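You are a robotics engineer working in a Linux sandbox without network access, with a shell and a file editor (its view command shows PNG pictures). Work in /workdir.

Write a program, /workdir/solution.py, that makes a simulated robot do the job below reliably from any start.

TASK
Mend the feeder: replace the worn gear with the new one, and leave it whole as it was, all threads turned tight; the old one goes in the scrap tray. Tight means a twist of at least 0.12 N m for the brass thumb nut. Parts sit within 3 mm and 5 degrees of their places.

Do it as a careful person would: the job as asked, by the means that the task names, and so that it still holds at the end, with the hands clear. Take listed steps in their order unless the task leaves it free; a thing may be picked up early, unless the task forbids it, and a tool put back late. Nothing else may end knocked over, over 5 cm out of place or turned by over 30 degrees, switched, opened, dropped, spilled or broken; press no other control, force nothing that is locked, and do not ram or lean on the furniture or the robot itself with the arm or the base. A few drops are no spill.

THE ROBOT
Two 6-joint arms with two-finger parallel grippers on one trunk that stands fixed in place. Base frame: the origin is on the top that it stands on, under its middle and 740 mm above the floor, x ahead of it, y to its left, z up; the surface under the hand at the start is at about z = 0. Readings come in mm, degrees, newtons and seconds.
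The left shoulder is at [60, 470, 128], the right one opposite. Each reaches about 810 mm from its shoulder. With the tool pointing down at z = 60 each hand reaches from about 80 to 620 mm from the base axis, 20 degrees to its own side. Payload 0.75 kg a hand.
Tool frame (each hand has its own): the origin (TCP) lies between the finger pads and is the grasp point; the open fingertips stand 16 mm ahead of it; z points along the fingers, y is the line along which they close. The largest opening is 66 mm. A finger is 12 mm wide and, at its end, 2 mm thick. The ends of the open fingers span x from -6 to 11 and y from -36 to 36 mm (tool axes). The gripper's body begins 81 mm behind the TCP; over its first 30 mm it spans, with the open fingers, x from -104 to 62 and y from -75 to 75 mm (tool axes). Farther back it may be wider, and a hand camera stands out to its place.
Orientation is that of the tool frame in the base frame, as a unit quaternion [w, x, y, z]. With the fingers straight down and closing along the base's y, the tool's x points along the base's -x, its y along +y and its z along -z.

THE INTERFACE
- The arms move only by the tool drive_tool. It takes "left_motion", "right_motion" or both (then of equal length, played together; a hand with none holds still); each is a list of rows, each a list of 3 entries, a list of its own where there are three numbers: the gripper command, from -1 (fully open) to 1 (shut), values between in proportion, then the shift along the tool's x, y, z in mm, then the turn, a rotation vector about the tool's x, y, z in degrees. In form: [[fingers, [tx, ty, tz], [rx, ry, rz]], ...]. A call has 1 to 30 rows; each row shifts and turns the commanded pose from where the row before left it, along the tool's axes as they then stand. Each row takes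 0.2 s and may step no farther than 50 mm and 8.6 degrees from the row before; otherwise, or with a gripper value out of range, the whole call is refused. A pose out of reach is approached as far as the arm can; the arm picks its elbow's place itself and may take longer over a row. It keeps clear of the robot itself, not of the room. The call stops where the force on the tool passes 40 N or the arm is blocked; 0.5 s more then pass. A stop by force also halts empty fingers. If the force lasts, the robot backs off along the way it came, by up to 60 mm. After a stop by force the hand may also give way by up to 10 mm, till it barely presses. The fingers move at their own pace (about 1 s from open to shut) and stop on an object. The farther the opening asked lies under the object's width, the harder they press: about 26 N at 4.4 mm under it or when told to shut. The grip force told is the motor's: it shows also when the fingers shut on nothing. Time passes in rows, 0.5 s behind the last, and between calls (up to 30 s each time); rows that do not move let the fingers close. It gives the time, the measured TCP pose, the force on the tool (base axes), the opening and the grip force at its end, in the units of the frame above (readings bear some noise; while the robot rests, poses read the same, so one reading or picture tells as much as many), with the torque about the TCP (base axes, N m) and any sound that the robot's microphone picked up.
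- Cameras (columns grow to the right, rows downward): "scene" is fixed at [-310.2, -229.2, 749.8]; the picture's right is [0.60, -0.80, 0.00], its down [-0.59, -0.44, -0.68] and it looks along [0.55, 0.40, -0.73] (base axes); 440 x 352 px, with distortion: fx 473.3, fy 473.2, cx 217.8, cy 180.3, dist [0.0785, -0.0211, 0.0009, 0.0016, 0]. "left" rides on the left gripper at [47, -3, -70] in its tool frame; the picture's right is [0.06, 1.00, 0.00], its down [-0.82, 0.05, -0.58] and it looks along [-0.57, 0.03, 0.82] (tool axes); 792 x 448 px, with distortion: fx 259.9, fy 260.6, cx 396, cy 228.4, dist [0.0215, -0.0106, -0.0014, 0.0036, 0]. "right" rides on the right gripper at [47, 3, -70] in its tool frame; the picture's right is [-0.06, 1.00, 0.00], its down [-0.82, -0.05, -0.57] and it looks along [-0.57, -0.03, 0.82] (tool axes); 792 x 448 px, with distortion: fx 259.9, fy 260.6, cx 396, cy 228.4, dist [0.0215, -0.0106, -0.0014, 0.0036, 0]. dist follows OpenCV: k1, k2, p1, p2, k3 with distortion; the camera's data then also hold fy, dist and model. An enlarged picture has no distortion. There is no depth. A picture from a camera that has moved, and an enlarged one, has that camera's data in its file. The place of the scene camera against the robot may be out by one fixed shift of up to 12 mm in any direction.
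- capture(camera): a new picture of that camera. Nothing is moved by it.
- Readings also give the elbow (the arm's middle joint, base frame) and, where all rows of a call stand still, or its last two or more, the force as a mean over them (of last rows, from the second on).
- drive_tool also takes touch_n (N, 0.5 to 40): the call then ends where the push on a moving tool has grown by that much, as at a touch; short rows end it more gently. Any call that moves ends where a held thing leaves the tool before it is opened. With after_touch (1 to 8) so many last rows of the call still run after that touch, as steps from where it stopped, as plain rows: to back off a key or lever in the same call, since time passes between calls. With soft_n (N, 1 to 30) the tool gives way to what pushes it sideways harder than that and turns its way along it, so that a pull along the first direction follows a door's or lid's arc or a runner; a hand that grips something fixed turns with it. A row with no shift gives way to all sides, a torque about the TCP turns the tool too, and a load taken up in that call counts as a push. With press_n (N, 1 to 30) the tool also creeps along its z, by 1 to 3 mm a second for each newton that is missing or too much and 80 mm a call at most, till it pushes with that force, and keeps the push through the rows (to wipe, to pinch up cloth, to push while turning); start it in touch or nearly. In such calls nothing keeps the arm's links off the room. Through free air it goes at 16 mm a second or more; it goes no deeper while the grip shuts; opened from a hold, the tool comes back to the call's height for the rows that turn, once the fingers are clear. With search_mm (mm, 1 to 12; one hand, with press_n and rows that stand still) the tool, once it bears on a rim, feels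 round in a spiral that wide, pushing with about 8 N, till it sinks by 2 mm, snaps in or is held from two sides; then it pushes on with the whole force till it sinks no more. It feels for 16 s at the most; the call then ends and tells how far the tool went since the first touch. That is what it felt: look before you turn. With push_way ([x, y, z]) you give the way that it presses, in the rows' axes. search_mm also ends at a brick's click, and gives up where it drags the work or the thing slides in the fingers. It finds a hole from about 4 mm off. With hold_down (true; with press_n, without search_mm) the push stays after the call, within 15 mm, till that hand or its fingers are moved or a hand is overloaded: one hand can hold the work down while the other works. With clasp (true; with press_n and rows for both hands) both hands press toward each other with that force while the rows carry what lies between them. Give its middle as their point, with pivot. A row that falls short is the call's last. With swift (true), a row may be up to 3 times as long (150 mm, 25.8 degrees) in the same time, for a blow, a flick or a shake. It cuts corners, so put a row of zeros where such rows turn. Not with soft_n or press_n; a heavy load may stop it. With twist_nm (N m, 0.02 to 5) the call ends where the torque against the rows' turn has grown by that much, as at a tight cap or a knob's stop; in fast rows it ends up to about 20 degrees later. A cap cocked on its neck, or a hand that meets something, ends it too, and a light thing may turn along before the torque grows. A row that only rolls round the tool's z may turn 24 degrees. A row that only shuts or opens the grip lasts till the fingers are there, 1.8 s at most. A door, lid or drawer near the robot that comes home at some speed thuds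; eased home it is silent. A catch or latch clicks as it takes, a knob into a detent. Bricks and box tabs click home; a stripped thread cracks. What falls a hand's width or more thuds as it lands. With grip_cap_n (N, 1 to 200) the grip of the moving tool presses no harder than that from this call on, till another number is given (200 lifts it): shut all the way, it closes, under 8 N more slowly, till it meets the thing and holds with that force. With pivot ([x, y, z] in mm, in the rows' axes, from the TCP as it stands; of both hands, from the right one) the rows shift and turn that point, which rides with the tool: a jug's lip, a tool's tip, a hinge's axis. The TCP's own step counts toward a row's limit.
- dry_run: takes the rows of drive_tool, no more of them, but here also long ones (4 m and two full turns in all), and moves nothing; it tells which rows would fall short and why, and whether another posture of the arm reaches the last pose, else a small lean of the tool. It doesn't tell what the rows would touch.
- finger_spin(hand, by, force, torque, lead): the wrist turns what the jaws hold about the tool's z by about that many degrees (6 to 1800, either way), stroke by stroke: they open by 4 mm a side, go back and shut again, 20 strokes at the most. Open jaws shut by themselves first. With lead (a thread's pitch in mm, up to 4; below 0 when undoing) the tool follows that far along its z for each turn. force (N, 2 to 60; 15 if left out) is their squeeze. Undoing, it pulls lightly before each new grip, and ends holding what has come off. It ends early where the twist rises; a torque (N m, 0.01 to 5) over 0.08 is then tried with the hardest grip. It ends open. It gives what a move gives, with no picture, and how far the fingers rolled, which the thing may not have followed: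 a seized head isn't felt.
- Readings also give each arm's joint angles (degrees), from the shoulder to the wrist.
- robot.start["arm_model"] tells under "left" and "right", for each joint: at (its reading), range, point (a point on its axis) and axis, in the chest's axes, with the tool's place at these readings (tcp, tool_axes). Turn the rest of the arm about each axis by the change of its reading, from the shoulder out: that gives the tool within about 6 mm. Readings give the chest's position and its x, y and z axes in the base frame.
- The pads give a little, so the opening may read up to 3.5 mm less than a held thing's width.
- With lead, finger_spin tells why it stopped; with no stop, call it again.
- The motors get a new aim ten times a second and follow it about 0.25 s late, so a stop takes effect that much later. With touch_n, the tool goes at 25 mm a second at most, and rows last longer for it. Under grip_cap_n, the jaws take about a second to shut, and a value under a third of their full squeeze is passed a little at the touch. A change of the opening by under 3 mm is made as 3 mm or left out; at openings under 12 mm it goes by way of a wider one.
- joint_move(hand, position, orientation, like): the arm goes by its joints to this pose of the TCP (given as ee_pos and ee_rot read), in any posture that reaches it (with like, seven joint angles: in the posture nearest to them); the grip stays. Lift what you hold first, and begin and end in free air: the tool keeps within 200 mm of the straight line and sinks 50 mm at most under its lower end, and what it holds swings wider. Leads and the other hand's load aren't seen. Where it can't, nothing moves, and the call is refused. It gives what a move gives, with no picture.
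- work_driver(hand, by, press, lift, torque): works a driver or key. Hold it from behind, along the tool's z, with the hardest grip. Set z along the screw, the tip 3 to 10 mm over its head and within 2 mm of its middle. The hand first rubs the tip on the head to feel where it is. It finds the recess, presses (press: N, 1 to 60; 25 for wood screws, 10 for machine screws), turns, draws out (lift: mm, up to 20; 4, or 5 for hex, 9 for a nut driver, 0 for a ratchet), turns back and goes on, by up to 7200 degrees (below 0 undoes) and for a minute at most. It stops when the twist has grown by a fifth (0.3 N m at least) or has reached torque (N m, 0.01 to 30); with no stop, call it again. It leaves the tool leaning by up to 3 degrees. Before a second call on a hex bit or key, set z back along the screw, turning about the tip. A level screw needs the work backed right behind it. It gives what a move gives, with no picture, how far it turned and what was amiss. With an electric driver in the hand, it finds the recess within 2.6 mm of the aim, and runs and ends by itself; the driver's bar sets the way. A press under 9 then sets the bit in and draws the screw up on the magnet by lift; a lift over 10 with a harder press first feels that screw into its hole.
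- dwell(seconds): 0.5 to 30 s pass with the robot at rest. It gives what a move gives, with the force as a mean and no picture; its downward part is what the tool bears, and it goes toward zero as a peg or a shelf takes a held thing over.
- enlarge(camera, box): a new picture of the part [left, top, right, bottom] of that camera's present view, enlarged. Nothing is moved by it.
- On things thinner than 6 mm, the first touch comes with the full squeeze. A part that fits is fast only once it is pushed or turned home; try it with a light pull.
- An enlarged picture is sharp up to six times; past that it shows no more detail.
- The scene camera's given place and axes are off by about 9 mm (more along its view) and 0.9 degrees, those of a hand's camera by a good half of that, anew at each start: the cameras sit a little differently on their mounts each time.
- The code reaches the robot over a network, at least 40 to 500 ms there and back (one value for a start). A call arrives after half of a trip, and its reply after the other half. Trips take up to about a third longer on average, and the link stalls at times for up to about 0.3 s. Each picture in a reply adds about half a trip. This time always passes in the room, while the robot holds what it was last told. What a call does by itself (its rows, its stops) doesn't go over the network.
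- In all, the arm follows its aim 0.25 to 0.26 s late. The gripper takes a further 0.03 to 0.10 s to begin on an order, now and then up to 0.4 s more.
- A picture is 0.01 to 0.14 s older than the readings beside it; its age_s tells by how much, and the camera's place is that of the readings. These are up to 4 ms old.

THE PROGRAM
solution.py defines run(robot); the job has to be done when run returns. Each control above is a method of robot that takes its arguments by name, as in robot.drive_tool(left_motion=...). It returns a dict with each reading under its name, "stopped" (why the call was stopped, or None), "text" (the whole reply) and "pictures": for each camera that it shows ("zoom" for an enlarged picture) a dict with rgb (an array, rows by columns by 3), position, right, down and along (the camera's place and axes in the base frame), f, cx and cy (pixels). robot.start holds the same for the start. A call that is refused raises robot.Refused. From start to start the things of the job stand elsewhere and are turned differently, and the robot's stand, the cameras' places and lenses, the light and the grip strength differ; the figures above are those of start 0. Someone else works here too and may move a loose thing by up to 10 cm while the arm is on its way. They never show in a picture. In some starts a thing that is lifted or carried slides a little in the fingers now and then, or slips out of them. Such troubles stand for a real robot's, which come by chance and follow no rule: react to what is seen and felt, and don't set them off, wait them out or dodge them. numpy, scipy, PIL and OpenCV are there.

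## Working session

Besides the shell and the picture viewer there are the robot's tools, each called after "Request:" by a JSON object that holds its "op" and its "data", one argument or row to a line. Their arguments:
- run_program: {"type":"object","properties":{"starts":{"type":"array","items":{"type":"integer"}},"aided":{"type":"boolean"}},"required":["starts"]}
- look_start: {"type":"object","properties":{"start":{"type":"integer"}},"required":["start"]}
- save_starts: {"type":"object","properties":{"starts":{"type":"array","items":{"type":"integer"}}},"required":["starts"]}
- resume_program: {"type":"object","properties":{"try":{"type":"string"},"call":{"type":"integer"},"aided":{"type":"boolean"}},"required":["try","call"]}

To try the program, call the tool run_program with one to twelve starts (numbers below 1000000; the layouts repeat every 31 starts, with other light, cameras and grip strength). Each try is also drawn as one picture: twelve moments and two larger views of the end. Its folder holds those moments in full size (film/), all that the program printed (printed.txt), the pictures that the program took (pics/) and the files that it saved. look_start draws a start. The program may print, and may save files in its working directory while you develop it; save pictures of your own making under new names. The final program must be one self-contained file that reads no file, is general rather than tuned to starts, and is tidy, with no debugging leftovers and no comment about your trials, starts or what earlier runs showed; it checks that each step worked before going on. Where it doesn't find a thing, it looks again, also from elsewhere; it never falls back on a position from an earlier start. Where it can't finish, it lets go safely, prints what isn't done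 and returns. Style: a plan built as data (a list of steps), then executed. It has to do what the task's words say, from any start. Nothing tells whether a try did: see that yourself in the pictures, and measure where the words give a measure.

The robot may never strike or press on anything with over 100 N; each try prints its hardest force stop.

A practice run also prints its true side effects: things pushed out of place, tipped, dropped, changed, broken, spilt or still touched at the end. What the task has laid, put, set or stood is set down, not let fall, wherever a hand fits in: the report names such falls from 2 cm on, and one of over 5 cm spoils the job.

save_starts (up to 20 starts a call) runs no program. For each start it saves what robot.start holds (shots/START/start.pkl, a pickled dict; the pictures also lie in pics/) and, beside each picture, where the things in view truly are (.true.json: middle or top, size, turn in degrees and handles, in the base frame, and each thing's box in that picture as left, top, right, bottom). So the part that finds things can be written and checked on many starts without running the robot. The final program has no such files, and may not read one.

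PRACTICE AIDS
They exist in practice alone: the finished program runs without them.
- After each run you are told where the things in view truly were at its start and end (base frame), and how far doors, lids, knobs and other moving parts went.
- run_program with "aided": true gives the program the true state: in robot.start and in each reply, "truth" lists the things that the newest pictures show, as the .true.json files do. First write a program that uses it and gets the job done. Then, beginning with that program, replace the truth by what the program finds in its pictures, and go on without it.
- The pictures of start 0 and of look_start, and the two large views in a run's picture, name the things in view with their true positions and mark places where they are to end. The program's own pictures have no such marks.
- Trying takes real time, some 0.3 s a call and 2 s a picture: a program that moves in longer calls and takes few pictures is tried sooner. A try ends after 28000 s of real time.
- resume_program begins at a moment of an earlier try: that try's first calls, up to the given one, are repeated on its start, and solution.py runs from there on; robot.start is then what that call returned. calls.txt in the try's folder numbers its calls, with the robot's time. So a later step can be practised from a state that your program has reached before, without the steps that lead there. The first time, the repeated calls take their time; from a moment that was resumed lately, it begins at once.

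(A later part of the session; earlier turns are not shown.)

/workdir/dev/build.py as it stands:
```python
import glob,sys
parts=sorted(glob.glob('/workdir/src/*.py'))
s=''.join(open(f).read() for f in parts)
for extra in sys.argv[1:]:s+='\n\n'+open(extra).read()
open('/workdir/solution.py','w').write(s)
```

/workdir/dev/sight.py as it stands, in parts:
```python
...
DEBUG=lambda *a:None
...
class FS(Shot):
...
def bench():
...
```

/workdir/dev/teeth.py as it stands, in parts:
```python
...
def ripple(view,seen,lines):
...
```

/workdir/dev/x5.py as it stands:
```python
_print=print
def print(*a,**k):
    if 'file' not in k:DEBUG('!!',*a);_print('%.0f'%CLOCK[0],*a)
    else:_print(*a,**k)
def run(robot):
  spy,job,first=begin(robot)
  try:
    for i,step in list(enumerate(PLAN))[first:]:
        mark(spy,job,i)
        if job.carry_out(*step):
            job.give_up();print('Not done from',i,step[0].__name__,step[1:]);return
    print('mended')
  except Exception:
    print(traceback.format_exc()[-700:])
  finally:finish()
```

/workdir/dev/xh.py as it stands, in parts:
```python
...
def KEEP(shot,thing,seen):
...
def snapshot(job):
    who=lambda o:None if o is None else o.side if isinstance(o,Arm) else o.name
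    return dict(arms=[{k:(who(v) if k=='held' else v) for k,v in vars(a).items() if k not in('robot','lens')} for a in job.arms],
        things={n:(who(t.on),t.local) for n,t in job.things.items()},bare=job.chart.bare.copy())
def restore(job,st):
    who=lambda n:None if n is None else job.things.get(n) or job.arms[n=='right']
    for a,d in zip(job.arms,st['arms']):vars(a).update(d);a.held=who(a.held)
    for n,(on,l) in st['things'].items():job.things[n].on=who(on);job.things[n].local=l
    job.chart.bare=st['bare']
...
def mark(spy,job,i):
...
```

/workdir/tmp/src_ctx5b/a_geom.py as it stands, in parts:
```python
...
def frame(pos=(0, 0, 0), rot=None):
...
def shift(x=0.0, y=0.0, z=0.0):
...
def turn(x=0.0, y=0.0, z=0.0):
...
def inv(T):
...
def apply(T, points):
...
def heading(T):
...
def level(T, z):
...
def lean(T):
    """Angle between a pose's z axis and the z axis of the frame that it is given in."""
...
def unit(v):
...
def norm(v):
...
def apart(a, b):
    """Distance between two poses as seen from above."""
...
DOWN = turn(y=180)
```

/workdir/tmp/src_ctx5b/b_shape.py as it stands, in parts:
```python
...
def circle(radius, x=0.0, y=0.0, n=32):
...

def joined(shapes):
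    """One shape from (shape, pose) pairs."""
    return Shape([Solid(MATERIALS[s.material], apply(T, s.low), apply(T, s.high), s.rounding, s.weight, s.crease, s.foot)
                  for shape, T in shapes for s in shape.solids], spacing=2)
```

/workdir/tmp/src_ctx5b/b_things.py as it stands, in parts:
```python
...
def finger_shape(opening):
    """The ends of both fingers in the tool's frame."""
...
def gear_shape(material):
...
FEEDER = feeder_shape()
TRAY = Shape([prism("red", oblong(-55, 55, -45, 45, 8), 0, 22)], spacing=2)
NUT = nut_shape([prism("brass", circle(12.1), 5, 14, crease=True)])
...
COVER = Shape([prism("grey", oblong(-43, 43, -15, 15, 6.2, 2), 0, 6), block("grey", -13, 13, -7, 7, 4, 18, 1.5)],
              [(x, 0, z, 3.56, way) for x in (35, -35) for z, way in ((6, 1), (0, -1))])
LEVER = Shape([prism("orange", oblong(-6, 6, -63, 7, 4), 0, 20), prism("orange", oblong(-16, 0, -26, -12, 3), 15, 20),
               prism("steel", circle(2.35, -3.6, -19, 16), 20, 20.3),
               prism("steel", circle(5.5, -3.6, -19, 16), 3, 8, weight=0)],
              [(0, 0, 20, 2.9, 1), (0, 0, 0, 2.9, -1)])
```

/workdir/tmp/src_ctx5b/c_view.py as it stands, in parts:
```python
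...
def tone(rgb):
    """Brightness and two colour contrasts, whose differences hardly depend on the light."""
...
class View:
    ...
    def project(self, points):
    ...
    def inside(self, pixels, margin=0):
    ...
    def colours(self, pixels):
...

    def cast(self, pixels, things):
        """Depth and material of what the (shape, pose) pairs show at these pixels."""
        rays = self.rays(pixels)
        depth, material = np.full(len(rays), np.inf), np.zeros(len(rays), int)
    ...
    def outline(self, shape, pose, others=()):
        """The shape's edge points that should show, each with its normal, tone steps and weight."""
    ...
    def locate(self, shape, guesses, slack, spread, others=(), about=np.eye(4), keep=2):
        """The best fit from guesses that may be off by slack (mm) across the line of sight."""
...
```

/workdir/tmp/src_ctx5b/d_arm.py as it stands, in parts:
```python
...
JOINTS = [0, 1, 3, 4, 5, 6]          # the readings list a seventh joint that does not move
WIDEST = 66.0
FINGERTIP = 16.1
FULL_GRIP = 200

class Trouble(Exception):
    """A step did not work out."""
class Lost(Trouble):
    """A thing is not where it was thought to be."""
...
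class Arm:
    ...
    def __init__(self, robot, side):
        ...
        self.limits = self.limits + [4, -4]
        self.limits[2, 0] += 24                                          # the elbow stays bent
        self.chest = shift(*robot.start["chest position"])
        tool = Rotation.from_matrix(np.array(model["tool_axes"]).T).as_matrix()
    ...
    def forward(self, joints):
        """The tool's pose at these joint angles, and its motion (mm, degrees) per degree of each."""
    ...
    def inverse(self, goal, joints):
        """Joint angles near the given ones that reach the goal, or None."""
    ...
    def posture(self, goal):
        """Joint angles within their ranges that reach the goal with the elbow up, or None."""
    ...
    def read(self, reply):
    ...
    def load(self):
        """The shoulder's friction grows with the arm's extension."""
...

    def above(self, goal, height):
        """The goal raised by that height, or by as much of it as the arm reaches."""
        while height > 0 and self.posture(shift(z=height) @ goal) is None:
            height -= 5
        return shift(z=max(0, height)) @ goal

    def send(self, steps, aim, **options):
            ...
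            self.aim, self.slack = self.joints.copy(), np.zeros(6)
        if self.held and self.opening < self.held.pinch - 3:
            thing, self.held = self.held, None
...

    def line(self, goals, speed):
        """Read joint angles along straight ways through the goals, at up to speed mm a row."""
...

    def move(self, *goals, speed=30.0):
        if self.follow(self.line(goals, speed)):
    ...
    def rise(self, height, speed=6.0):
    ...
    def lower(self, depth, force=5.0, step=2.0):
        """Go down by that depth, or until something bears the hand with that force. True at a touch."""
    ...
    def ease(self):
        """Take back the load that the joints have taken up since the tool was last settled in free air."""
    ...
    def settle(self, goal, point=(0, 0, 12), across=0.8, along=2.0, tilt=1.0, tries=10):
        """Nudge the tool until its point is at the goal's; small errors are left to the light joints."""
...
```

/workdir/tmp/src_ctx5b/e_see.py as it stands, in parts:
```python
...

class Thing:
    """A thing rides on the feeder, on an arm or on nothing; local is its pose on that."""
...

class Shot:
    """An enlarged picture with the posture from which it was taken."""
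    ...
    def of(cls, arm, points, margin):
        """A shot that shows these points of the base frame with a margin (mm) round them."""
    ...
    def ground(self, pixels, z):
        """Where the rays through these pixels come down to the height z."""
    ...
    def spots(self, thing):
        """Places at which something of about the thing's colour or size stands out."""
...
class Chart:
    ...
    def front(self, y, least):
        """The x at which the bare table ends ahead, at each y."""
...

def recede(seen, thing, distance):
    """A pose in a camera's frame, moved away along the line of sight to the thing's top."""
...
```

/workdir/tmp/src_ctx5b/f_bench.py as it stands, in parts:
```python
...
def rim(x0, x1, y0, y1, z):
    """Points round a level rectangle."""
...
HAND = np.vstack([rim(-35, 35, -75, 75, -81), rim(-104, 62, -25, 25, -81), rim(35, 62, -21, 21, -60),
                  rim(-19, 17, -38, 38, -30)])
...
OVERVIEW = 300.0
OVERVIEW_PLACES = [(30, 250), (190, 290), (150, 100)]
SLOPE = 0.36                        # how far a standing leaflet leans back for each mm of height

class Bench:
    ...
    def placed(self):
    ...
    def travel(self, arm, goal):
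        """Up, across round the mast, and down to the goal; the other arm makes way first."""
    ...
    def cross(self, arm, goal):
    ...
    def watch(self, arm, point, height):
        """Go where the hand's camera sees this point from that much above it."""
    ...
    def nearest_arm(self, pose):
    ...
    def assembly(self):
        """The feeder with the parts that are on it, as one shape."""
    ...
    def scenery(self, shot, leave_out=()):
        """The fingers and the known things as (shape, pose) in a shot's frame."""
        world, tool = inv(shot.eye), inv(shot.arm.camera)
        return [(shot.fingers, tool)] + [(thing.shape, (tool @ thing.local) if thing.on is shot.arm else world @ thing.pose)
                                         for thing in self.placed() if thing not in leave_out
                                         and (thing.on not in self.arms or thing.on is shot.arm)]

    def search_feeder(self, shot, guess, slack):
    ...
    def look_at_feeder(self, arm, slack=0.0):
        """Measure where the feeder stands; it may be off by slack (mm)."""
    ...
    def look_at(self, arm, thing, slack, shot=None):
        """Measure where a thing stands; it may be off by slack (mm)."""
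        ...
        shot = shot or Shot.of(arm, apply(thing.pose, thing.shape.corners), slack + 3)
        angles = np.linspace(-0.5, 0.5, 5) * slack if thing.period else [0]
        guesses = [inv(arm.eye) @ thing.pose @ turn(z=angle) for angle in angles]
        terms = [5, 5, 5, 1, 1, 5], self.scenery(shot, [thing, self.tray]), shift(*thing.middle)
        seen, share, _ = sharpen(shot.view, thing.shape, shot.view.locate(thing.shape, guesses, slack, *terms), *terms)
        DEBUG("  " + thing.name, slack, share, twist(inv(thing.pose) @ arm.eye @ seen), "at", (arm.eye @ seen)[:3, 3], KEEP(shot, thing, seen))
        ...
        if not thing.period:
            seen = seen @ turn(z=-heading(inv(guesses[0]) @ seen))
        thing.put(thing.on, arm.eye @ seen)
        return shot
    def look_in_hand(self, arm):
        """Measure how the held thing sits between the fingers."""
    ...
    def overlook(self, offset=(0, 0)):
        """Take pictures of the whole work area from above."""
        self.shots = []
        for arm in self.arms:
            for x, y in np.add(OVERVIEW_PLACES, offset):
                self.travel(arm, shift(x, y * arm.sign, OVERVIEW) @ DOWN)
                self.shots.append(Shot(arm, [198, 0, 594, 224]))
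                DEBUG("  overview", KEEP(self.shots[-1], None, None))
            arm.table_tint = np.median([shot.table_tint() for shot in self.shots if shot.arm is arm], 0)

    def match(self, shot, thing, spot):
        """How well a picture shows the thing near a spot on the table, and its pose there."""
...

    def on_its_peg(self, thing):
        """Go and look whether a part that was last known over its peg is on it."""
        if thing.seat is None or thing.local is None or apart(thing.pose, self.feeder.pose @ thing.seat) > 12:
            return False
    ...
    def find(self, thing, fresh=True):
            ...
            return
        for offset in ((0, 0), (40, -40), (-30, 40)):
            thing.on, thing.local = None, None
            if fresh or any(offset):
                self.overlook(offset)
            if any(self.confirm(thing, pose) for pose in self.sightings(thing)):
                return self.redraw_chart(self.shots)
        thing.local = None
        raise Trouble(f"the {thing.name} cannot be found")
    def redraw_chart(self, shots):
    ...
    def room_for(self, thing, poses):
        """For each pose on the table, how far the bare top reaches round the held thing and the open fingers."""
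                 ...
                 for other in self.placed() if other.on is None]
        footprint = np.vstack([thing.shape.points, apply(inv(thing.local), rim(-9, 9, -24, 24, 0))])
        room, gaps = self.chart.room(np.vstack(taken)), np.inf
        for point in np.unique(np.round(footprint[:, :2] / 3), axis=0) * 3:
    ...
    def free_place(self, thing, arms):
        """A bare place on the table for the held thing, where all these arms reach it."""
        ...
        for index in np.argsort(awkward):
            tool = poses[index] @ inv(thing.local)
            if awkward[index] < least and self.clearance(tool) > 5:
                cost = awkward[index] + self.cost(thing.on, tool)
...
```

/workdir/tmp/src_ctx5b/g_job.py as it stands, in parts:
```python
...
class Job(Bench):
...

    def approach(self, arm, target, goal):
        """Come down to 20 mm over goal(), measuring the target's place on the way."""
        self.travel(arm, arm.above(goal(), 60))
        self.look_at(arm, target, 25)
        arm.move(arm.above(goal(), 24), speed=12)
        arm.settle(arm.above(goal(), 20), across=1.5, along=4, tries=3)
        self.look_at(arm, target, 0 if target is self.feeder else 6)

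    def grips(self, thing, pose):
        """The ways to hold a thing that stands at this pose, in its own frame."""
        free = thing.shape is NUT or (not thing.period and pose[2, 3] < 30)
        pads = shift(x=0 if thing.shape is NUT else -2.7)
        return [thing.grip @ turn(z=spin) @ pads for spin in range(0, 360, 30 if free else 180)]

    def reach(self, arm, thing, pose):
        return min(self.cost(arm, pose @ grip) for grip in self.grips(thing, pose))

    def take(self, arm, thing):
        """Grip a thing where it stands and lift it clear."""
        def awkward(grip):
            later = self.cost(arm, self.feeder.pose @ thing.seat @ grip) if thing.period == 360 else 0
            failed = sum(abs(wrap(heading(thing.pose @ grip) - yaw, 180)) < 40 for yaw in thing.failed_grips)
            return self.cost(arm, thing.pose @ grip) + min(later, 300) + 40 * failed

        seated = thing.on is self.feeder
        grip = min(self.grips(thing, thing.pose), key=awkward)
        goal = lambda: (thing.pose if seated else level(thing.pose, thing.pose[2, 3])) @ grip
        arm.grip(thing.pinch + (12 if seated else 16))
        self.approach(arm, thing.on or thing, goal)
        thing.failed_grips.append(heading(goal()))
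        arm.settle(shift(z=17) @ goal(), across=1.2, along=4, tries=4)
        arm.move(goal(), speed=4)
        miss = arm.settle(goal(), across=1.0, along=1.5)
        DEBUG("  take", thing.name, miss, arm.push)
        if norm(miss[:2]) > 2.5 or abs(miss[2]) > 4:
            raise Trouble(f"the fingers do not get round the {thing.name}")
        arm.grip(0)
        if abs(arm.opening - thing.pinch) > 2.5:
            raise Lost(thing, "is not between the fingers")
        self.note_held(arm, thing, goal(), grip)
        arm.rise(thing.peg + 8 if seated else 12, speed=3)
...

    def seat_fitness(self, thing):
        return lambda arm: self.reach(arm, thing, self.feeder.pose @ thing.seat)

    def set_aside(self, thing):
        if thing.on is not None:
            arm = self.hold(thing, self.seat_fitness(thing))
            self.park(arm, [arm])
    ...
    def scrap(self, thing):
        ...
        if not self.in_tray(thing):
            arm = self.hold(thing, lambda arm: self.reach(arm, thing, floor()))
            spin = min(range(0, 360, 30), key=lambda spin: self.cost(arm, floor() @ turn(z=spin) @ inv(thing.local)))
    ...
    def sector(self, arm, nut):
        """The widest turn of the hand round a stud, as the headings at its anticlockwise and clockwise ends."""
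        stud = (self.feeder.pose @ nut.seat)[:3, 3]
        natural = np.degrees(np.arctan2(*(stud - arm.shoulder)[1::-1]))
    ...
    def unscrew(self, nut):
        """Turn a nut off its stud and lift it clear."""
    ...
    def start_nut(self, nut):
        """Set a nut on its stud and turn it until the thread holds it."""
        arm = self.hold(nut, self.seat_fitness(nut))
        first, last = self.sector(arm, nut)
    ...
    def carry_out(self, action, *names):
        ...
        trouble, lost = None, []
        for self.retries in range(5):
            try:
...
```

```bash
cd /workdir; cp -r src tmp/src_ctx6a; python3 - <<'E'
import re
def sub(path, old, new):
    s=open(path).read()
    assert s.count(old)==1,(path,old,s.count(old))
    open(path,'w').write(s.replace(old,new))

# ---- shapes
sub('src/b_shape.py','''def joined(shapes):''','''def lying(shape, orientation):
    """The pose in which a shape, so turned, lies with its middle over the origin."""
    pose = frame(rot=orientation[:3, :3]) @ shift(*-shape.middle)
    return shift(z=-apply(pose, shape.corners)[:, 2].min()) @ pose


def joined(shapes):''')
s=open('src/b_things.py').read()
s+='''
# The gear and the cover have much the same outline either way up. Each mark gives the height about which
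# they flip, lines along which the brightness ripples when they are the right way up, and even lines.
ARC = circle(7.8, n=240)[np.arange(-37, 37)]
TEETH = (7, [np.c_[ARC, np.full(len(ARC), z)] for z in (3.5, 4.25, 5)],
         [np.c_[ARC, np.full(len(ARC), z)] for z in (9, 9.75, 10.5)])
KNOB = (3, [np.linspace((x, -11, 17), (x, 11, 17), 60) for x in (-8, -4, 0, 4, 8)],
        [np.linspace((x, -11, 6), (x, 11, 6), 60) for x in (-25, -23, 23, 25)])
'''
open('src/b_things.py','w').write(s)

# ---- view
sub('src/c_view.py','''    def cast(self, pixels, things):''','''    def ripple(self, lines, pose):
        """How much the brightness varies along these parallel lines on a thing."""
        light = tone(self.colours(self.project(apply(pose, lines))))[..., 0].mean(0, keepdims=True)
        return np.abs(light - cv2.blur(light, (11, 1))).mean()

    def cast(self, pixels, things):''')

# ---- arm
sub('src/d_arm.py','''        self.limits[2, 0] += 24                                          # the elbow stays bent
''','''        self.limits[[2, 4], 0] = 30, 18                                  # the elbow and the wrist stay bent
''')
sub('src/d_arm.py','''    def above(self, goal, height):
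        """The goal raised by that height, or by as much of it as the arm reaches."""
        while height > 0 and self.posture(shift(z=height) @ goal) is None:
            height -= 5
        return shift(z=max(0, height)) @ goal
''','''    def above(self, goal, height, way=np.eye(3)[2]):
        """The goal raised by that height, or by as much of it as the arm reaches."""
        while height > 0 and self.posture(shift(*(height * way)) @ goal) is None:
            height -= 5
        return shift(*(max(0, height) * way)) @ goal

    def short_of(self, goal, distance):
        return self.above(goal, distance, -goal[:3, 2])
''')
sub('src/d_arm.py','self.opening < self.held.pinch - 3:','self.opening < EMPTY:')
sub('src/d_arm.py','WIDEST = 66.0\n','WIDEST = 66.0\nEMPTY = 3.0                          # fingers that shut this far hold nothing\n')
s=open('src/d_arm.py').read()
a=s.index('    def line(self, goals, speed):');b=s.index('    def move(self')
s=s[:a]+'''    def leg(self, joints, goal, speed):
        """Joint angles along the straight way to a goal, the wrist rolling whichever way round it can."""
        begin = self.forward(joints)[0]
        way, change = goal[:3, 3] - begin[:3, 3], inv(begin) @ goal
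        tilt = lean(change) * unit(np.cross([0, 0, 1], change[:3, 2]))
        nearest = heading(inv(turn(*tilt)) @ change)
        for spin in (nearest, nearest - 360 * np.sign(nearest)):
            count, path = int(np.ceil(max(norm(way) / speed, norm([*tilt, spin]) / 7.5, 1))), [joints]
            for k in np.arange(1, count + 1) / count:
                path.append(self.inverse(shift(*(k * way)) @ begin @ turn(*(k * tilt)) @ turn(z=k * spin), path[-1]))
                if path[-1] is None:
                    raise Trouble("a place is out of reach")
            if abs(path[-1][5]) <= 180:
                break
        return path[1:]

    def line(self, goals, speed):
        """Read joint angles along straight ways through the goals, at up to speed mm a row."""
        path = [self.joints + self.bias]
        for goal in goals:
            path += self.leg(path[-1], goal, speed)
        return [joints - self.bias for joints in path[1:]]

'''+s[b:]
open('src/d_arm.py','w').write(s)

# ---- things
s=open('src/e_see.py').read()
a=s.index('class Thing:');b=s.index('class Shot:')
s=s[:a]+'''PADS = shift(2.7, 0, 12.6)           # the middle of the fingers' ends in the tool's frame


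class Rest:
    """A way for a thing to lie: turned by spin, then tipped by an angle about the x axis of its place.

    To tip it back, the pads take it at a point where it is so wide. They close along that axis or, with the hand
    at a given slant, across it. Each grip comes with the orientation in which the hand is to set the thing down."""

    def __init__(self, shape, angle=0, point=(0, 0, 0), width=0, spin=0, across=None):
        self.angle, self.width, self.pose = angle, width, lying(shape, turn(x=angle) @ turn(z=spin))
        self.centre = apply(self.pose, shape.middle)
        self.grips = []
        for slant, yaw in [(33, -90), (16, -90), (0, -90)] if across is None else [(across, 0), (across, 180)]:
            hand = turn(z=yaw) @ DOWN
            tool = shift(*apply(self.pose, point)) @ turn(x=slant) @ hand @ inv(PADS)
            self.grips.append((inv(self.pose) @ tool, turn(x=max(slant - angle, -48)) @ hand))


class Thing:
    """A thing rides on the feeder, on an arm or on nothing; local is its pose on that."""

    def __init__(self, name, shape, colour=None, period=360, seat=None, grip=None, pinch=0.0, peg=0.0,
                 tumbles=(), mark=None):
        self.name, self.shape, self.colour, self.mark = name, shape, colour, mark
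        self.period = period            # it looks the same after this turn; 0 if it is round
        self.seat = seat                # its place in the feeder
        self.grip = grip                # the tool's pose on it
        self.pinch = pinch              # the opening that is read when it is held
        self.peg = peg                  # height over its seat at which it meets its peg
        self.rests = [Rest(shape, *tumble) for tumble in [(), *tumbles]]
        self.middle = shape.middle
        self.radius = np.linalg.norm((shape.corners - self.middle)[:, :2], axis=1).max()
        self.on, self.local = None, None
        self.release = None             # if it was taken up tumbled, the hand's orientation for setting it down
        self.failed_grips = []          # poses from which the hand has missed it
        self.farther = 0.0              # how much farther from the camera it is in the hand than it looks

    @property
    def pose(self):
        return self.local if self.on is None else self.on.pose @ self.local

    @property
    def centre(self):
        return self.pose @ shift(*self.middle)

    @property
    def spot(self):
        """The point under its middle on which it lies."""
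        return np.r_[self.centre[:2, 3], apply(self.pose, self.shape.corners)[:, 2].min()]

    @property
    def stance(self):
        """The pose that it is to be given on a place while it is still held."""
        return np.eye(4) if self.release is None else lying(self.shape, self.release @ self.local)

    def put(self, on, pose):
        self.on, self.local = on, pose if on is None else inv(on.pose) @ pose

    def rest_in(self, pose):
        return min(self.rests, key=lambda rest: lean(pose @ inv(rest.pose)))

    def trued(self, pose):
        """A measured pose, made level if it nearly is."""
        rest = self.rest_in(pose)
        place = pose @ inv(rest.pose)
        return level(place, place[2, 3]) @ rest.pose if lean(place) < 7 else pose

    def grips(self, pose):
        """The ways to hold it in this pose, in its own frame, each with its release."""
        rest = self.rest_in(pose)
        if rest.angle:
            spins = range(0, 360, 30 if rest.angle == 180 and not self.period else 360)
            return [(turn(z=spin) @ grip, release) for grip, release in rest.grips for spin in spins]
        free = self.shape is NUT or not self.period and pose[2, 3] < 30
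        pads = shift(x=0 if self.shape is NUT else -PADS[0, 3])
        return [(self.grip @ turn(z=spin) @ pads, None) for spin in range(0, 360, 30 if free else 180)]


def make_things():
    gear = dict(period=0, seat=shift(z=58), grip=shift(z=21.5) @ turn(z=90) @ DOWN, pinch=14.7, peg=14.1)
    nut = dict(period=0, grip=shift(z=23) @ DOWN, pinch=23.3, peg=6.4,
               tumbles=[(43, (0, 0, 10), 24), (90, (0, 0, 9.5), 24), (180, (0, 0, 6.5), 24)])
    return [Thing("feeder", FEEDER, "teal"),
            Thing("scrap tray", TRAY, "red", 180),
            Thing("new gear", gear_shape("brass"), **gear, tumbles=[(90, (0, 0, 7), 16), (180, (0, 0, 5), 16)], mark=TEETH),
            Thing("worn gear", gear_shape("worn"), **gear, tumbles=[(90, (0, 0, 7), 16)]),
            Thing("lever", LEVER, "orange", 360, shift(20, 19, 58), shift(0, -2.5, 29) @ turn(z=90) @ DOWN, 11.1, 19.3,
                  [(57, (0, -42, 10), 23, 90, 10), (90, (-12.5, -19, 17.5), 14, -90), (180, (0, -42, 4), 12, -90, 0)]),
            Thing("cover", COVER, None, 180, shift(z=80), shift(z=25.5) @ DOWN, 12.8, 12.4,
                  [(124, (25, 8, 3), 6, 0, 34), (180, (0, 0, 2), 30, 0, 0)], KNOB),
            Thing("first nut", NUT, seat=shift(35, 0, 86), **nut),
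            Thing("second nut", NUT, seat=shift(-35, 0, 86), **nut)]


'''+s[b:]
s=s.replace('''def recede(seen''','''def right_way_up(view, thing, seen):
    """Of a pose and its flipped twin, the one that agrees with the thing's mark."""
    height, rippled, even = thing.mark
    flip = shift(z=height) @ turn(y=180) @ shift(z=-height)
    if lean(seen) < 90 and thing.period:
        seen = seen @ flip
    eye = inv(seen)[:3, 3]
    facing = seen if thing.period else seen @ turn(z=np.degrees(np.arctan2(eye[1], eye[0])))
    DEBUG("  mark", view.ripple(rippled, facing) / view.ripple(even, facing))
    return seen if view.ripple(rippled, facing) > 1.8 * view.ripple(even, facing) else seen @ flip


def recede(seen''')
open('src/e_see.py','w').write(s)

# ---- bench
p='src/f_bench.py'
sub(p,'''SLOPE = 0.36 ''','''PERCHES = [(x, y, 58) for x in (-26, 0, 26) for y in (-16, 16)] + [(x, 0, 86) for x in (-28, 0, 28)]
SLOPE = 0.36 ''')
sub(p,'''        """The fingers and the known things as (shape, pose) in a shot's frame."""
        world, tool = inv(shot.eye), inv(shot.arm.camera)
        return [(shot.fingers, tool)] + [(thing.shape, (tool @ thing.local) if thing.on is shot.arm else world @ thing.pose)
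                                         for thing in self.placed() if thing not in leave_out
                                         and (thing.on not in self.arms or thing.on is shot.arm)]
''','''        """The fingers and the known things as (shape, pose) in a shot's frame; the hollow tray is a backdrop."""
        world, tool = inv(shot.eye), inv(shot.arm.camera)
        scenery = [(shot.fingers, tool)]
        for thing in self.placed():
            if thing not in leave_out and thing.on is shot.arm:
                scenery.append((thing.shape, tool @ thing.local))
            elif thing not in leave_out and thing.on not in self.arms:
                scenery.append((thing.shape, world @ thing.pose @ shift(z=-26 * (thing is self.tray))))
        return scenery
''')
sub(p,'''        angles = np.linspace(-0.5, 0.5, 5) * slack if thing.period else [0]
        guesses = [inv(arm.eye) @ thing.pose @ turn(z=angle) for angle in angles]
        terms = [5, 5, 5, 1, 1, 5], self.scenery(shot, [thing, self.tray]), shift(*thing.middle)
''','''        angles = np.linspace(-0.5, 0.5, 5) * slack if thing.period or 20 < lean(thing.pose) < 160 else [0]
        about = inv(thing.pose) @ shift(*thing.centre[:3, 3])
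        guesses = [inv(arm.eye) @ thing.pose @ about @ turn(z=angle) @ inv(about) for angle in angles]
        terms = [5, 5, 5, 1, 1, 5], self.scenery(shot, [thing]), about
''')
sub(p,'''            seen = seen @ turn(z=-heading(inv(guesses[0]) @ seen))
        thing.put(thing.on''','''            seen = seen @ turn(z=-heading(inv(thing.pose) @ arm.eye @ seen))
        thing.put(thing.on''')
s=open(p).read()
a=s.index('    def match(self');b=s.index('    def on_its_peg')
s=s[:a]+'''    def match(self, shot, thing, spot, slack, rest, tilt=3):
        """How well a picture shows the thing lying so near a spot, how much of its outline agrees, and its pose."""
        shape = self.assembly() if thing is self.feeder else thing.shape
        others = self.scenery(shot, [thing] + [part for part in self.things.values() if part.on is thing])
        view, about = shot.view, inv(rest.pose) @ shift(*rest.centre)
        period = 360 if rest.angle % 180 else thing.period
        yaws = np.arange(0, period or 1, 12 if thing.period else 20)
        for slack in (slack, 0.15 * thing.radius + 2):
            guesses = [inv(shot.eye) @ shift(*spot) @ turn(z=yaw) @ rest.pose for yaw in yaws]
            seen, share, _ = view.locate(shape, guesses, slack, [10, 10, 10, tilt, tilt, 8], others, about, 1)
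            spot = shot.ground(view.project(apply(seen, thing.middle)), spot[2] + rest.centre[2]) - rest.centre
            yaws = heading(shot.eye @ seen @ inv(rest.pose)) + np.array([-6, 0, 6] if period else [0])
        shown, whole = (view.outline(shape, seen, hiding)[3].sum() for hiding in (others, ()))
        seen_part = view.inside(view.project(apply(seen, shape.corners))).mean() * min(1, 1.5 * shown / (whole + 1))
        return share * seen_part ** 0.5, (2 * share - 1) * shown, shot.eye @ seen

    def likeliest(self, thing, matches):
        """The poses of the best matches; those beyond the bare table, where the leaflet stands, come last."""
        poses = []
        for score, _, pose in sorted(matches, key=lambda match: -match[0]):
            if score > 0.55 and (thing is self.feeder or all(apart(pose, better) > 25 for better in poses)):
                DEBUG("  sighting", thing.name, score, pose[:3, 3], heading(pose), lean(pose))
                poses.append(pose)
        return sorted(poses[:5], key=lambda pose: self.found and pose[0, 3] > self.front(pose[1, 3]))

    def sightings(self, thing, rests):
        """Poses in which the overview pictures may show a thing."""
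        known = [other for other in self.placed() if other not in (thing, self.tray)]
        matches = []
        for shot in self.shots:
            eye = shot.eye[:3, 3]
            for x, y, z in shot.spots(thing)[:3 if thing.colour else 20]:
                sight = unit([x, y, z] - eye)
                hidden = any(norm(np.cross(other.centre[:3, 3] - eye, sight)) < min(other.radius + 6, 30) for other in known)
                if not (hidden and thing.seat is not None) and -90 < x < 420 and abs(y) < 480:
                    matches += [self.match(shot, thing, (x, y, 0), 0.7 * thing.radius + 4, rest) for rest in rests]
            shot.view.coarse.clear()
        return self.likeliest(thing, matches)

    def sightings_on_feeder(self, thing):
        """Poses in which a part may lie loose on top of the feeder."""
        thing.local = None
        arm = self.nearest_arm(self.feeder.pose)
        if not self.watch(arm, self.feeder.centre[:3, 3], 170):
            return []
        shot = self.look_at_feeder(arm, 25)
        return self.likeliest(thing, [self.match(shot, thing, spot, 18, rest, 12)
                                      for spot in apply(self.feeder.pose, PERCHES) for rest in thing.rests])

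    def identify(self, arm, thing, slack):
        """Tell how a loose thing lies; it may be off by slack (mm)."""
        shot = Shot.of(arm, [thing.centre[:3, 3]], thing.radius + slack)
        matches = [self.match(shot, thing, thing.spot, slack, rest, 12 if thing.spot[2] > 30 else 3) for rest in thing.rests]
        score, _, pose = max(matches, key=lambda match: (match[0] > 0.55, match[1]))
        DEBUG("  identify", thing.name, np.array([m[:2] for m in matches]).T.ravel(), pose[:3, 3], lean(pose), KEEP(shot, thing, inv(arm.eye) @ pose))
        if score <= 0.55:
            raise Lost(thing)
        thing.put(None, thing.trued(pose))

    def confirm(self, thing, pose):
        """Go and look from two distances whether the thing lies about there; a drawing of it does not agree."""
        thing.put(None, pose)
        arm = self.nearest_arm(pose)
        try:
            if not self.watch(arm, thing.centre[:3, 3], 150):
                return False
            self.look_at_feeder(arm, 40) if thing is self.feeder else self.identify(arm, thing, 36)
            if thing.seat is None:
                return True
            before, ceiling = thing.centre, 100 if apart(thing.centre, self.feeder.pose) < 70 else 20
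            if not (-10 < thing.spot[2] < ceiling + 6 and self.watch(arm, before[:3, 3], 100)):
                return False
            shot = self.look_at(arm, thing, 10)
        except Lost:
            return False
        agrees = norm((thing.centre - before)[:3, 3]) < 8 and -10 < thing.spot[2] < ceiling
        if thing.mark and thing.rest_in(thing.pose).angle % 90 == 0:
            thing.put(None, arm.eye @ right_way_up(shot.view, thing, inv(arm.eye) @ thing.pose))
        return agrees

'''+s[b:]
open(p,'w').write(s)
sub(p,'''        for offset in ((0, 0), (40, -40), (-30, 40)):
            thing.on, thing.local = None, None
            if fresh or any(offset):
                self.overlook(offset)
            if any(self.confirm(thing, pose) for pose in self.sightings(thing)):
                return self.redraw_chart(self.shots)
''','''        searches = [lambda: self.sightings(thing, thing.rests[:1])]
        if thing.seat is not None:
            searches += [lambda: self.sightings(thing, thing.rests[1:]), lambda: self.sightings_on_feeder(thing)]
        for offset in ((0, 0), (40, -40), (-30, 40)):
            thing.on, thing.local = None, None
            if fresh or any(offset):
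                self.overlook(offset)
            if any(self.confirm(thing, pose) for search in searches for pose in search()):
                return self.redraw_chart(self.shots)
''')
sub(p,'''        for arm in self.arms:
            for x, y in np.add(OVERVIEW_PLACES, offset):
                self.travel(arm, shift(x, y * arm.sign, OVERVIEW) @ DOWN)
''','''        for arm in self.arms:
            for x, y in np.add(OVERVIEW_PLACES, offset):
                self.travel(arm, shift(x, y * arm.sign, OVERVIEW) @ DOWN)
                if not arm.held and arm.asked < WIDEST:
                    arm.grip(WIDEST)
''')
sub(p,'''        footprint = np.vstack([thing.shape.points, apply(inv(thing.local), rim(-9, 9, -24, 24, 0))])
''','''        hand = apply(thing.stance @ inv(thing.local), np.vstack([rim(-9, 9, -24, 24, 0), HAND]))
        footprint = np.vstack([apply(thing.stance, thing.shape.points), hand[hand[:, 2] < 35]])
''')
sub(p,'''            tool = poses[index] @ inv(thing.local)
''','''            tool = poses[index] @ thing.stance @ inv(thing.local)
''')

# ---- job
p='src/g_job.py'
s=open(p).read()
a=s.index('    def approach(self');b=s.index('    def seat_fitness')
s=s[:a]+'''    def approach(self, arm, target, goal):
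        """Come to 20 mm short of goal(), measuring the target's place on the way."""
        self.travel(arm, arm.short_of(goal(), 60))
        self.look_at(arm, target, 25)
        arm.move(arm.short_of(goal(), 24), speed=12)
        arm.settle(arm.short_of(goal(), 20), across=1.5, along=4, tries=3)
        self.look_at(arm, target, 0 if target is self.feeder else 6)

    def best_grip(self, arm, thing, pose):
        """The least awkward way for an arm to take a thing in this pose, as (cost, grip, release)."""
        options = []
        for grip, release in thing.grips(pose):
            tool = pose @ grip
            cost = self.cost(arm, tool) + 40 * sum(abs(tool[:3, 1] @ failed[:3, 1]) > 0.77 and lean(inv(tool) @ failed) < 10
                                                   for failed in thing.failed_grips if apart(tool, failed) < 20)
            if release is not None:
                cost += lean(release @ inv(grip))
            elif thing.period == 360:
                cost += min(300, self.cost(arm, self.feeder.pose @ thing.seat @ grip))
            options.append((cost, grip, release))
        return min(options, key=lambda option: option[0])

    def take(self, arm, thing):
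        """Grip a thing where it is and lift it clear."""
        seated, rest = thing.on is self.feeder, thing.rest_in(thing.pose)
        _, grip, release = self.best_grip(arm, thing, thing.pose)
        goal = lambda: (thing.pose if seated else thing.trued(thing.pose)) @ grip
        arm.grip(rest.width + 11 if rest.angle else thing.pinch + (12 if seated else 16))
        self.approach(arm, thing.on or thing, goal)
        thing.failed_grips.append(goal())
        arm.settle(goal() @ shift(z=-17), across=1.2, along=4, tries=4)
        arm.move(goal(), speed=4)
        miss = arm.settle(goal(), across=1.0, along=1.5)
        DEBUG("  take", thing.name, rest.angle, lean(goal() @ DOWN), miss, arm.push)
        if norm(miss[:2]) > 2.5 + 2 * bool(rest.angle) or abs(miss[2]) > 4:
            raise Trouble(f"the fingers do not get round the {thing.name}")
        arm.grip(0)
        DEBUG("  opening", arm.opening)
        if arm.opening < EMPTY or not rest.angle and abs(arm.opening - thing.pinch) > 2.5:
            raise Lost(thing, "is not between the fingers")
        self.note_held(arm, thing, goal(), grip, release)
        arm.rise(thing.peg + 8 if seated else 12, speed=3)
        self.lift_off(arm)

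    def note_held(self, arm, thing, goal, grip, release=None):
        """Reckon how a thing sits in fingers that were meant to shut at the goal."""
        if not thing.period and release is None:
            grip = thing.grip @ shift(*(grip[:3, :3].T @ (grip - thing.grip)[:3, 3]))
        x, _, z = (inv(arm.pose) @ goal)[:3, 3]
        thing.on, thing.local, arm.held = arm, shift(x, 0, z) @ inv(grip), thing
        thing.release, thing.farther, thing.failed_grips = release, 0.0, []

    def lift_off(self, arm):
        arm.move(arm.above(arm.pose, 20), speed=8)
        if arm.held.release is None and not self.look_in_hand(arm):
            raise Trouble(f"the {arm.held.name} does not sit well in the fingers")

    def let_go(self, arm, on, opening):
        """Open the fingers, draw them off and see where the thing stays."""
        thing = arm.held
        arm.ease()
        thing.put(on, thing.pose)
        arm.grip(opening)
        arm.move(arm.pose @ shift(z=-22), speed=5)
        if on:
            self.look_at_feeder(arm)
        if thing.release is None:
            self.look_at(arm, thing, 5)
        elif not self.confirm(thing, thing.pose):
            raise Lost(thing)

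    def set_down(self, arm, place):
        """Stand the held thing on what is at this place."""
        thing = arm.held
        if thing.release is None:
            self.look_in_hand(arm)
        goal = place @ thing.stance @ inv(thing.local)
        arm.move(shift(z=14) @ goal, speed=10)
        arm.settle(shift(z=8) @ goal, across=3, along=4, tries=2)
        if not arm.lower(arm.pose[2, 3] - goal[2, 3] + 15):
            raise Trouble(f"nothing bears the {thing.name}")
        DEBUG("  down", thing.name, thing.spot, lean(thing.pose))
        self.let_go(arm, None, arm.opening + 16)

    def park(self, arm, arms):
        """Stand the held thing on a bare part of the table, after a fresh look at it."""
        thing = arm.held
        for _ in range(4):
            place = self.free_place(thing, arms)
            tool = place @ thing.stance @ inv(thing.local)
            self.travel(arm, arm.above(level(tool @ DOWN, tool[2, 3]) @ DOWN, 70))
            shot = Shot.of(arm, apply(place @ thing.stance, thing.shape.corners), 30)
            self.redraw_chart([shot])
            DEBUG("  room", self.room_for(thing, place[None])[0], KEEP(shot, None, None))
            if self.room_for(thing, place[None])[0] > 0:
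                return self.set_down(arm, place)
        raise Trouble(f"there is no free place for the {thing.name}")

    def hold(self, thing, target):
        """Get a thing upright into a hand that reaches the target with it, by way of the table if need be."""
        fitness = {arm: self.reach(arm, thing, target) for arm in self.arms}
        able = [arm for arm in self.arms if np.isfinite(fitness[arm])]
        if not able:
            raise Trouble(f"no arm reaches the place for the {thing.name}")
        for _ in range(6):
            if thing.on is self.feeder and thing.shape is NUT:
                self.unscrew(thing)
            elif thing.on not in self.arms:
                costs = {arm: self.best_grip(arm, thing, thing.pose)[0] + min(fitness[arm], 1000) for arm in self.arms}
                arm = min(costs, key=lambda arm: costs[arm] + 0.2 * norm(thing.pose[:2, 3] - arm.shoulder[:2]))
                if not np.isfinite(costs[arm]):
                    raise Trouble(f"no arm reaches the {thing.name}")
                self.take(arm, thing)
            if thing.on in able and thing.release is None:
                return thing.on
            self.park(thing.on, [thing.on] if thing.on in able else self.arms)
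        raise Trouble(f"the {thing.name} cannot be got into the right hand")

    def reach(self, arm, thing, pose):
        return min(self.cost(arm, pose @ grip) for grip, _ in thing.grips(pose))

'''+s[b:]
s=s.replace('''    def seat_fitness(self, thing):
        return lambda arm: self.reach(arm, thing, self.feeder.pose @ thing.seat)

''','')
s=s.replace('''        if thing.on is not None:
            arm = self.hold(thing, self.seat_fitness(thing))''','''        if thing.on is not None or apart(thing.centre, self.feeder.pose) < 75:
            arm = self.hold(thing, self.feeder.pose @ thing.seat)''')
s=s.replace('self.seat_fitness(thing)','self.feeder.pose @ thing.seat').replace('self.seat_fitness(nut)','self.feeder.pose @ nut.seat')
s=s.replace('self.hold(thing, lambda arm: self.reach(arm, thing, floor()))','self.hold(thing, floor())')
s=s.replace('for self.retries in range(5)','for self.retries in range(6)')
open(p,'w').write(s)
E
cat > dev/t3.py <<'E'
from sight import *
L=load('031_start57');b=bench()
e=L[55];b.feeder.local=e['pose']@e['cam']@e['T'];nut=b.things['first nut'];nut.on=None;nut.local=None
b.shots=[FS(L[i]) for i in range(57,63)]
import lib
lib.DEBUG=print
for rests in (nut.rests[:1],nut.rests[1:]):
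    t=time.time();b.sightings(nut,rests);print(time.time()-t)
for i in (63,70):
    sh=FS(L[i]);t=time.time()
    for r in nut.rests:
        s,n,p=b.match(sh,nut,(205,32,0),36,r);print(i,r.angle,round(s,2),round(n),p[:3,3],lean(p),p[:3,2])
    print(time.time()-t)
for t in make_things():
    for r in t.rests[1:]:
        print(t.name,r.angle,r.centre,[('%.0f'%lean(rel@inv(g)),apply(r.pose@g,finger_shape(r.width+11).corners)[:,2].min().round(1),apply(r.pose@g,HAND)[:,2].min().round(),
           apply(lying(t.shape,rel@inv(g))@g,finger_shape(r.width).corners)[:,2].min().round(1),apply(lying(t.shape,rel@inv(g))@g,HAND)[:,2].min().round()) for g,rel in r.grips])
E
cd dev; python3 t3.py | sed 's/np.float64//g'
```

```text
  sighting first nut 0.6359767917979752 [204.69  33.33   1.01] -0.40751410982087716 0.5438814021557806
6.8353705406188965
  sighting first nut 0.9426393244727975 [199.22  31.49   8.82] 83.47524801962273 88.3441951515206
  sighting first nut 0.7464685143423998 [ 263.74 -262.03   11.82] 178.70157028165588 88.953976625576
  sighting first nut 0.6244750379978052 [404.15  17.79   5.22] -140.16413602179844 42.95685892805741
  sighting first nut 0.600951529771661 [92.86 69.06 13.19] -65.71241066246407 88.86746976579964
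28.526406049728394
63 0 0.38 -34 [202.08  35.13  -1.06] 0.08086943067117794 [ 0. -0.  1.]
63 43 0.28 -91 [202.49  24.41   6.34] 42.71978407171875 [-0.04  0.68  0.73]
63 90 0.84 111 [197.49  31.38  16.72] 90.75784237467475 [ 1.   -0.08 -0.01]
63 180 0.44 -19 [203.14  34.17  11.23] 179.55520267370264 [-0.   -0.01 -1.  ]
0.9289937019348145
70 0 0.29 -75 [202.92  29.91   0.83] 0.18848548121217065 [ 0. -0.  1.]
70 43 0.4 -39 [204.99  32.76   2.31] 42.38401242636345 [ 0.56 -0.38  0.74]
70 90 0.78 107 [198.93  30.23  11.34] 89.36288312405357 [ 1.   -0.08  0.01]
70 180 0.33 -62 [204.91  28.79  11.38] 179.38848040650615 [-0.   -0.01 -1.  ]
1.026306390762329
new gear 90 [0.   0.   7.96] [('9', (2.5), (28.0), (1.8), (13.0)), ('26', (3.3), (43.0), (3.5), (14.0)), ('42', (4.5), (51.0), (4.2), (15.0))]
new gear 180 [0. 0. 7.] [('99', (3.6), (29.0), (2.6), (13.0)), ('116', (4.4), (44.0), (4.5), (15.0)), ('132', (5.5), (52.0), (5.4), (16.0))]
worn gear 90 [0.   0.   7.96] [('9', (2.5), (28.0), (1.8), (13.0)), ('26', (3.3), (43.0), (3.5), (14.0)), ('42', (4.5), (51.0), (4.2), (15.0))]
lever 57 [0.   0.   7.24] [('0', (4.6), (47.0), (-2.1), (11.0)), ('0', (4.6), (47.0), (-2.1), (11.0))]
lever 90 [ 0.  0. 11.] [('9', (13.1), (39.0), (13.9), (25.0)), ('26', (13.9), (53.0), (17.5), (28.0)), ('42', (15.0), (61.0), (19.1), (30.0))]
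lever 180 [ 0.    0.   10.15] [('132', (12.8), (59.0), (7.0), (15.0)), ('132', (12.8), (59.0), (7.0), (15.0))]
cover 124 [ 0.    0.   11.18] [('42', (12.1), (35.0), (11.7), (18.0)), ('42', (12.1), (35.0), (11.7), (18.0))]
cover 180 [0.   0.   8.25] [('132', (11.0), (57.0), (-1.0), (14.0)), ('132', (11.0), (57.0), (-1.0), (14.0))]
first nut 43 [ 0.    0.   10.14] [('0', (6.9), (33.0), (5.6), (49.0)), ('0', (7.7), (47.0), (4.5), (41.0)), ('0', (8.8), (55.0), (3.8), (23.0))]
first nut 90 [ 0.    0.   12.04] [('9', (6.6), (32.0), (4.2), (15.0)), ('26', (7.4), (47.0), (5.4), (16.0)), ('42', (8.5), (55.0), (5.7), (16.0))]
first nut 180 [0. 0. 7.] [('99', (2.1), (28.0), (6.7), (18.0)), ('116', (2.9), (42.0), (7.8), (19.0)), ('132', (4.0), (50.0), (7.6), (18.0))]
second nut 43 [ 0.    0.   10.14] [('0', (6.9), (33.0), (5.6), (49.0)), ('0', (7.7), (47.0), (4.5), (41.0)), ('0', (8.8), (55.0), (3.8), (23.0))]
second nut 90 [ 0.    0.   12.04] [('9', (6.6), (32.0), (4.2), (15.0)), ('26', (7.4), (47.0), (5.4), (16.0)), ('42', (8.5), (55.0), (5.7), (16.0))]
second nut 180 [0. 0. 7.] [('99', (2.1), (28.0), (6.7), (18.0)), ('116', (2.9), (42.0), (7.8), (19.0)), ('132', (4.0), (50.0), (7.6), (18.0))]
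```

```bash
cd /workdir; cat > dev/ed.py <<'E'
def sub(path, old, new):
    path='/workdir/src/'+path+'.py' if '/' not in path else path
    s=open(path).read()
    assert s.count(old)==1,(path,old,s.count(old))
    open(path,'w').write(s.replace(old,new))
def between(path,a,b,new):
    path='/workdir/src/'+path+'.py'
    s=open(path).read();i=s.index(a);k=s.index(b,i)
    open(path,'w').write(s[:i]+new+s[k:])
E
PYTHONPATH=dev python3 - <<'E'
from ed import *
sub('e_see','''        self.middle = shape.middle
''','''        self.distinct = [rest for rest in self.rests if not (mark and rest.angle == 180)]     # by their outlines
        self.middle = shape.middle
''')
sub('e_see','(57, (0, -42, 10), 23, 90, 10)','(57, (2, -42, 11.5), 23, 90, 10)')
sub('f_bench','for spot in apply(self.feeder.pose, PERCHES) for rest in thing.rests])','for spot in apply(self.feeder.pose, PERCHES) for rest in thing.distinct])')
sub('f_bench','else 3) for rest in thing.rests]','else 3) for rest in thing.distinct]')
sub('f_bench','thing.rests[1:])','thing.distinct[1:])')
sub('/workdir/dev/xh.py',"if k not in('robot','lens')}","if k not in('robot','lens','limits')}")
sub('/workdir/dev/xh.py',"vars(a).update(d);","d.pop('limits',0);vars(a).update(d);")
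E
python3 dev/build.py dev/xh.py dev/x5.py; python3 -c "import solution"; rm -f debug.txt
```

```text
(no output)
```

Request:
{"op": "run_program", "data": {
  "starts": [23]
}}

```text
start 23: the program ran to its end; ended at 867 s after 527 calls; force stops 7, the hardest at 59 N; side effects: none; picture: runs/033_start23/film.png
truly, at the start (base frame, mm): filament feeder middle [211.0, 14.0, 46.0], turned -93.0 degrees; new gear middle [79.0, 273.0, 8.0], turned -111.0 degrees; idler lever middle [202.0, -1.0, 68.0], turned -93.0 degrees; feeder cover middle [211.0, 14.0, 89.0], turned -93.0 degrees; brass thumb nut middle [214.0, 49.0, 93.0], turned -93.0 degrees; brass thumb nut middle [209.0, -21.0, 93.0], turned -93.0 degrees; worn gear middle [211.0, 14.0, 65.0], turned -93.0 degrees; scrap tray top [192.0, -247.0, 4.0], turned -121.0 degrees; feeder leaflet middle [409.0, 65.0, 133.0], turned -97.0 degrees; scrap tray middle [192.0, -247.0, 11.0], turned -121.0 degrees; spares board middle [153.0, 244.0, 8.0], turned -112.0 degrees
truly, at the end (base frame, mm): filament feeder middle [211.0, 12.0, 46.0], turned -93.0 degrees; new gear middle [211.0, 12.0, 65.0], turned -127.0 degrees; idler lever middle [201.0, -3.0, 68.0], turned -92.0 degrees; feeder cover middle [211.0, 12.0, 89.0], turned 87.0 degrees; brass thumb nut middle [179.0, -61.0, 10.0], turned -176.0 degrees; worn gear middle [191.0, -251.0, 11.0], turned -31.0 degrees; scrap tray top [192.0, -247.0, 4.0], turned -121.0 degrees; scrap tray middle [192.0, -247.0, 11.0], turned -121.0 degrees; spares board middle [153.0, 244.0, 8.0], turned -112.0 degrees; feeder leaflet middle [409.0, 65.0, 133.0], turned -97.0 degrees
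245 Trouble: the first nut slipped out of the fingers.
801 Trouble: the right arm met something on its way.
815 Trouble: the right arm met something on its way.
826 Trouble: the right arm met something on its way.
836 Trouble: the right arm met something on its way.
846 Trouble: the right arm met something on its way.
856 Trouble: the right arm met something on its way.
866 Not done from 12 start_nut ('first nut',)
```

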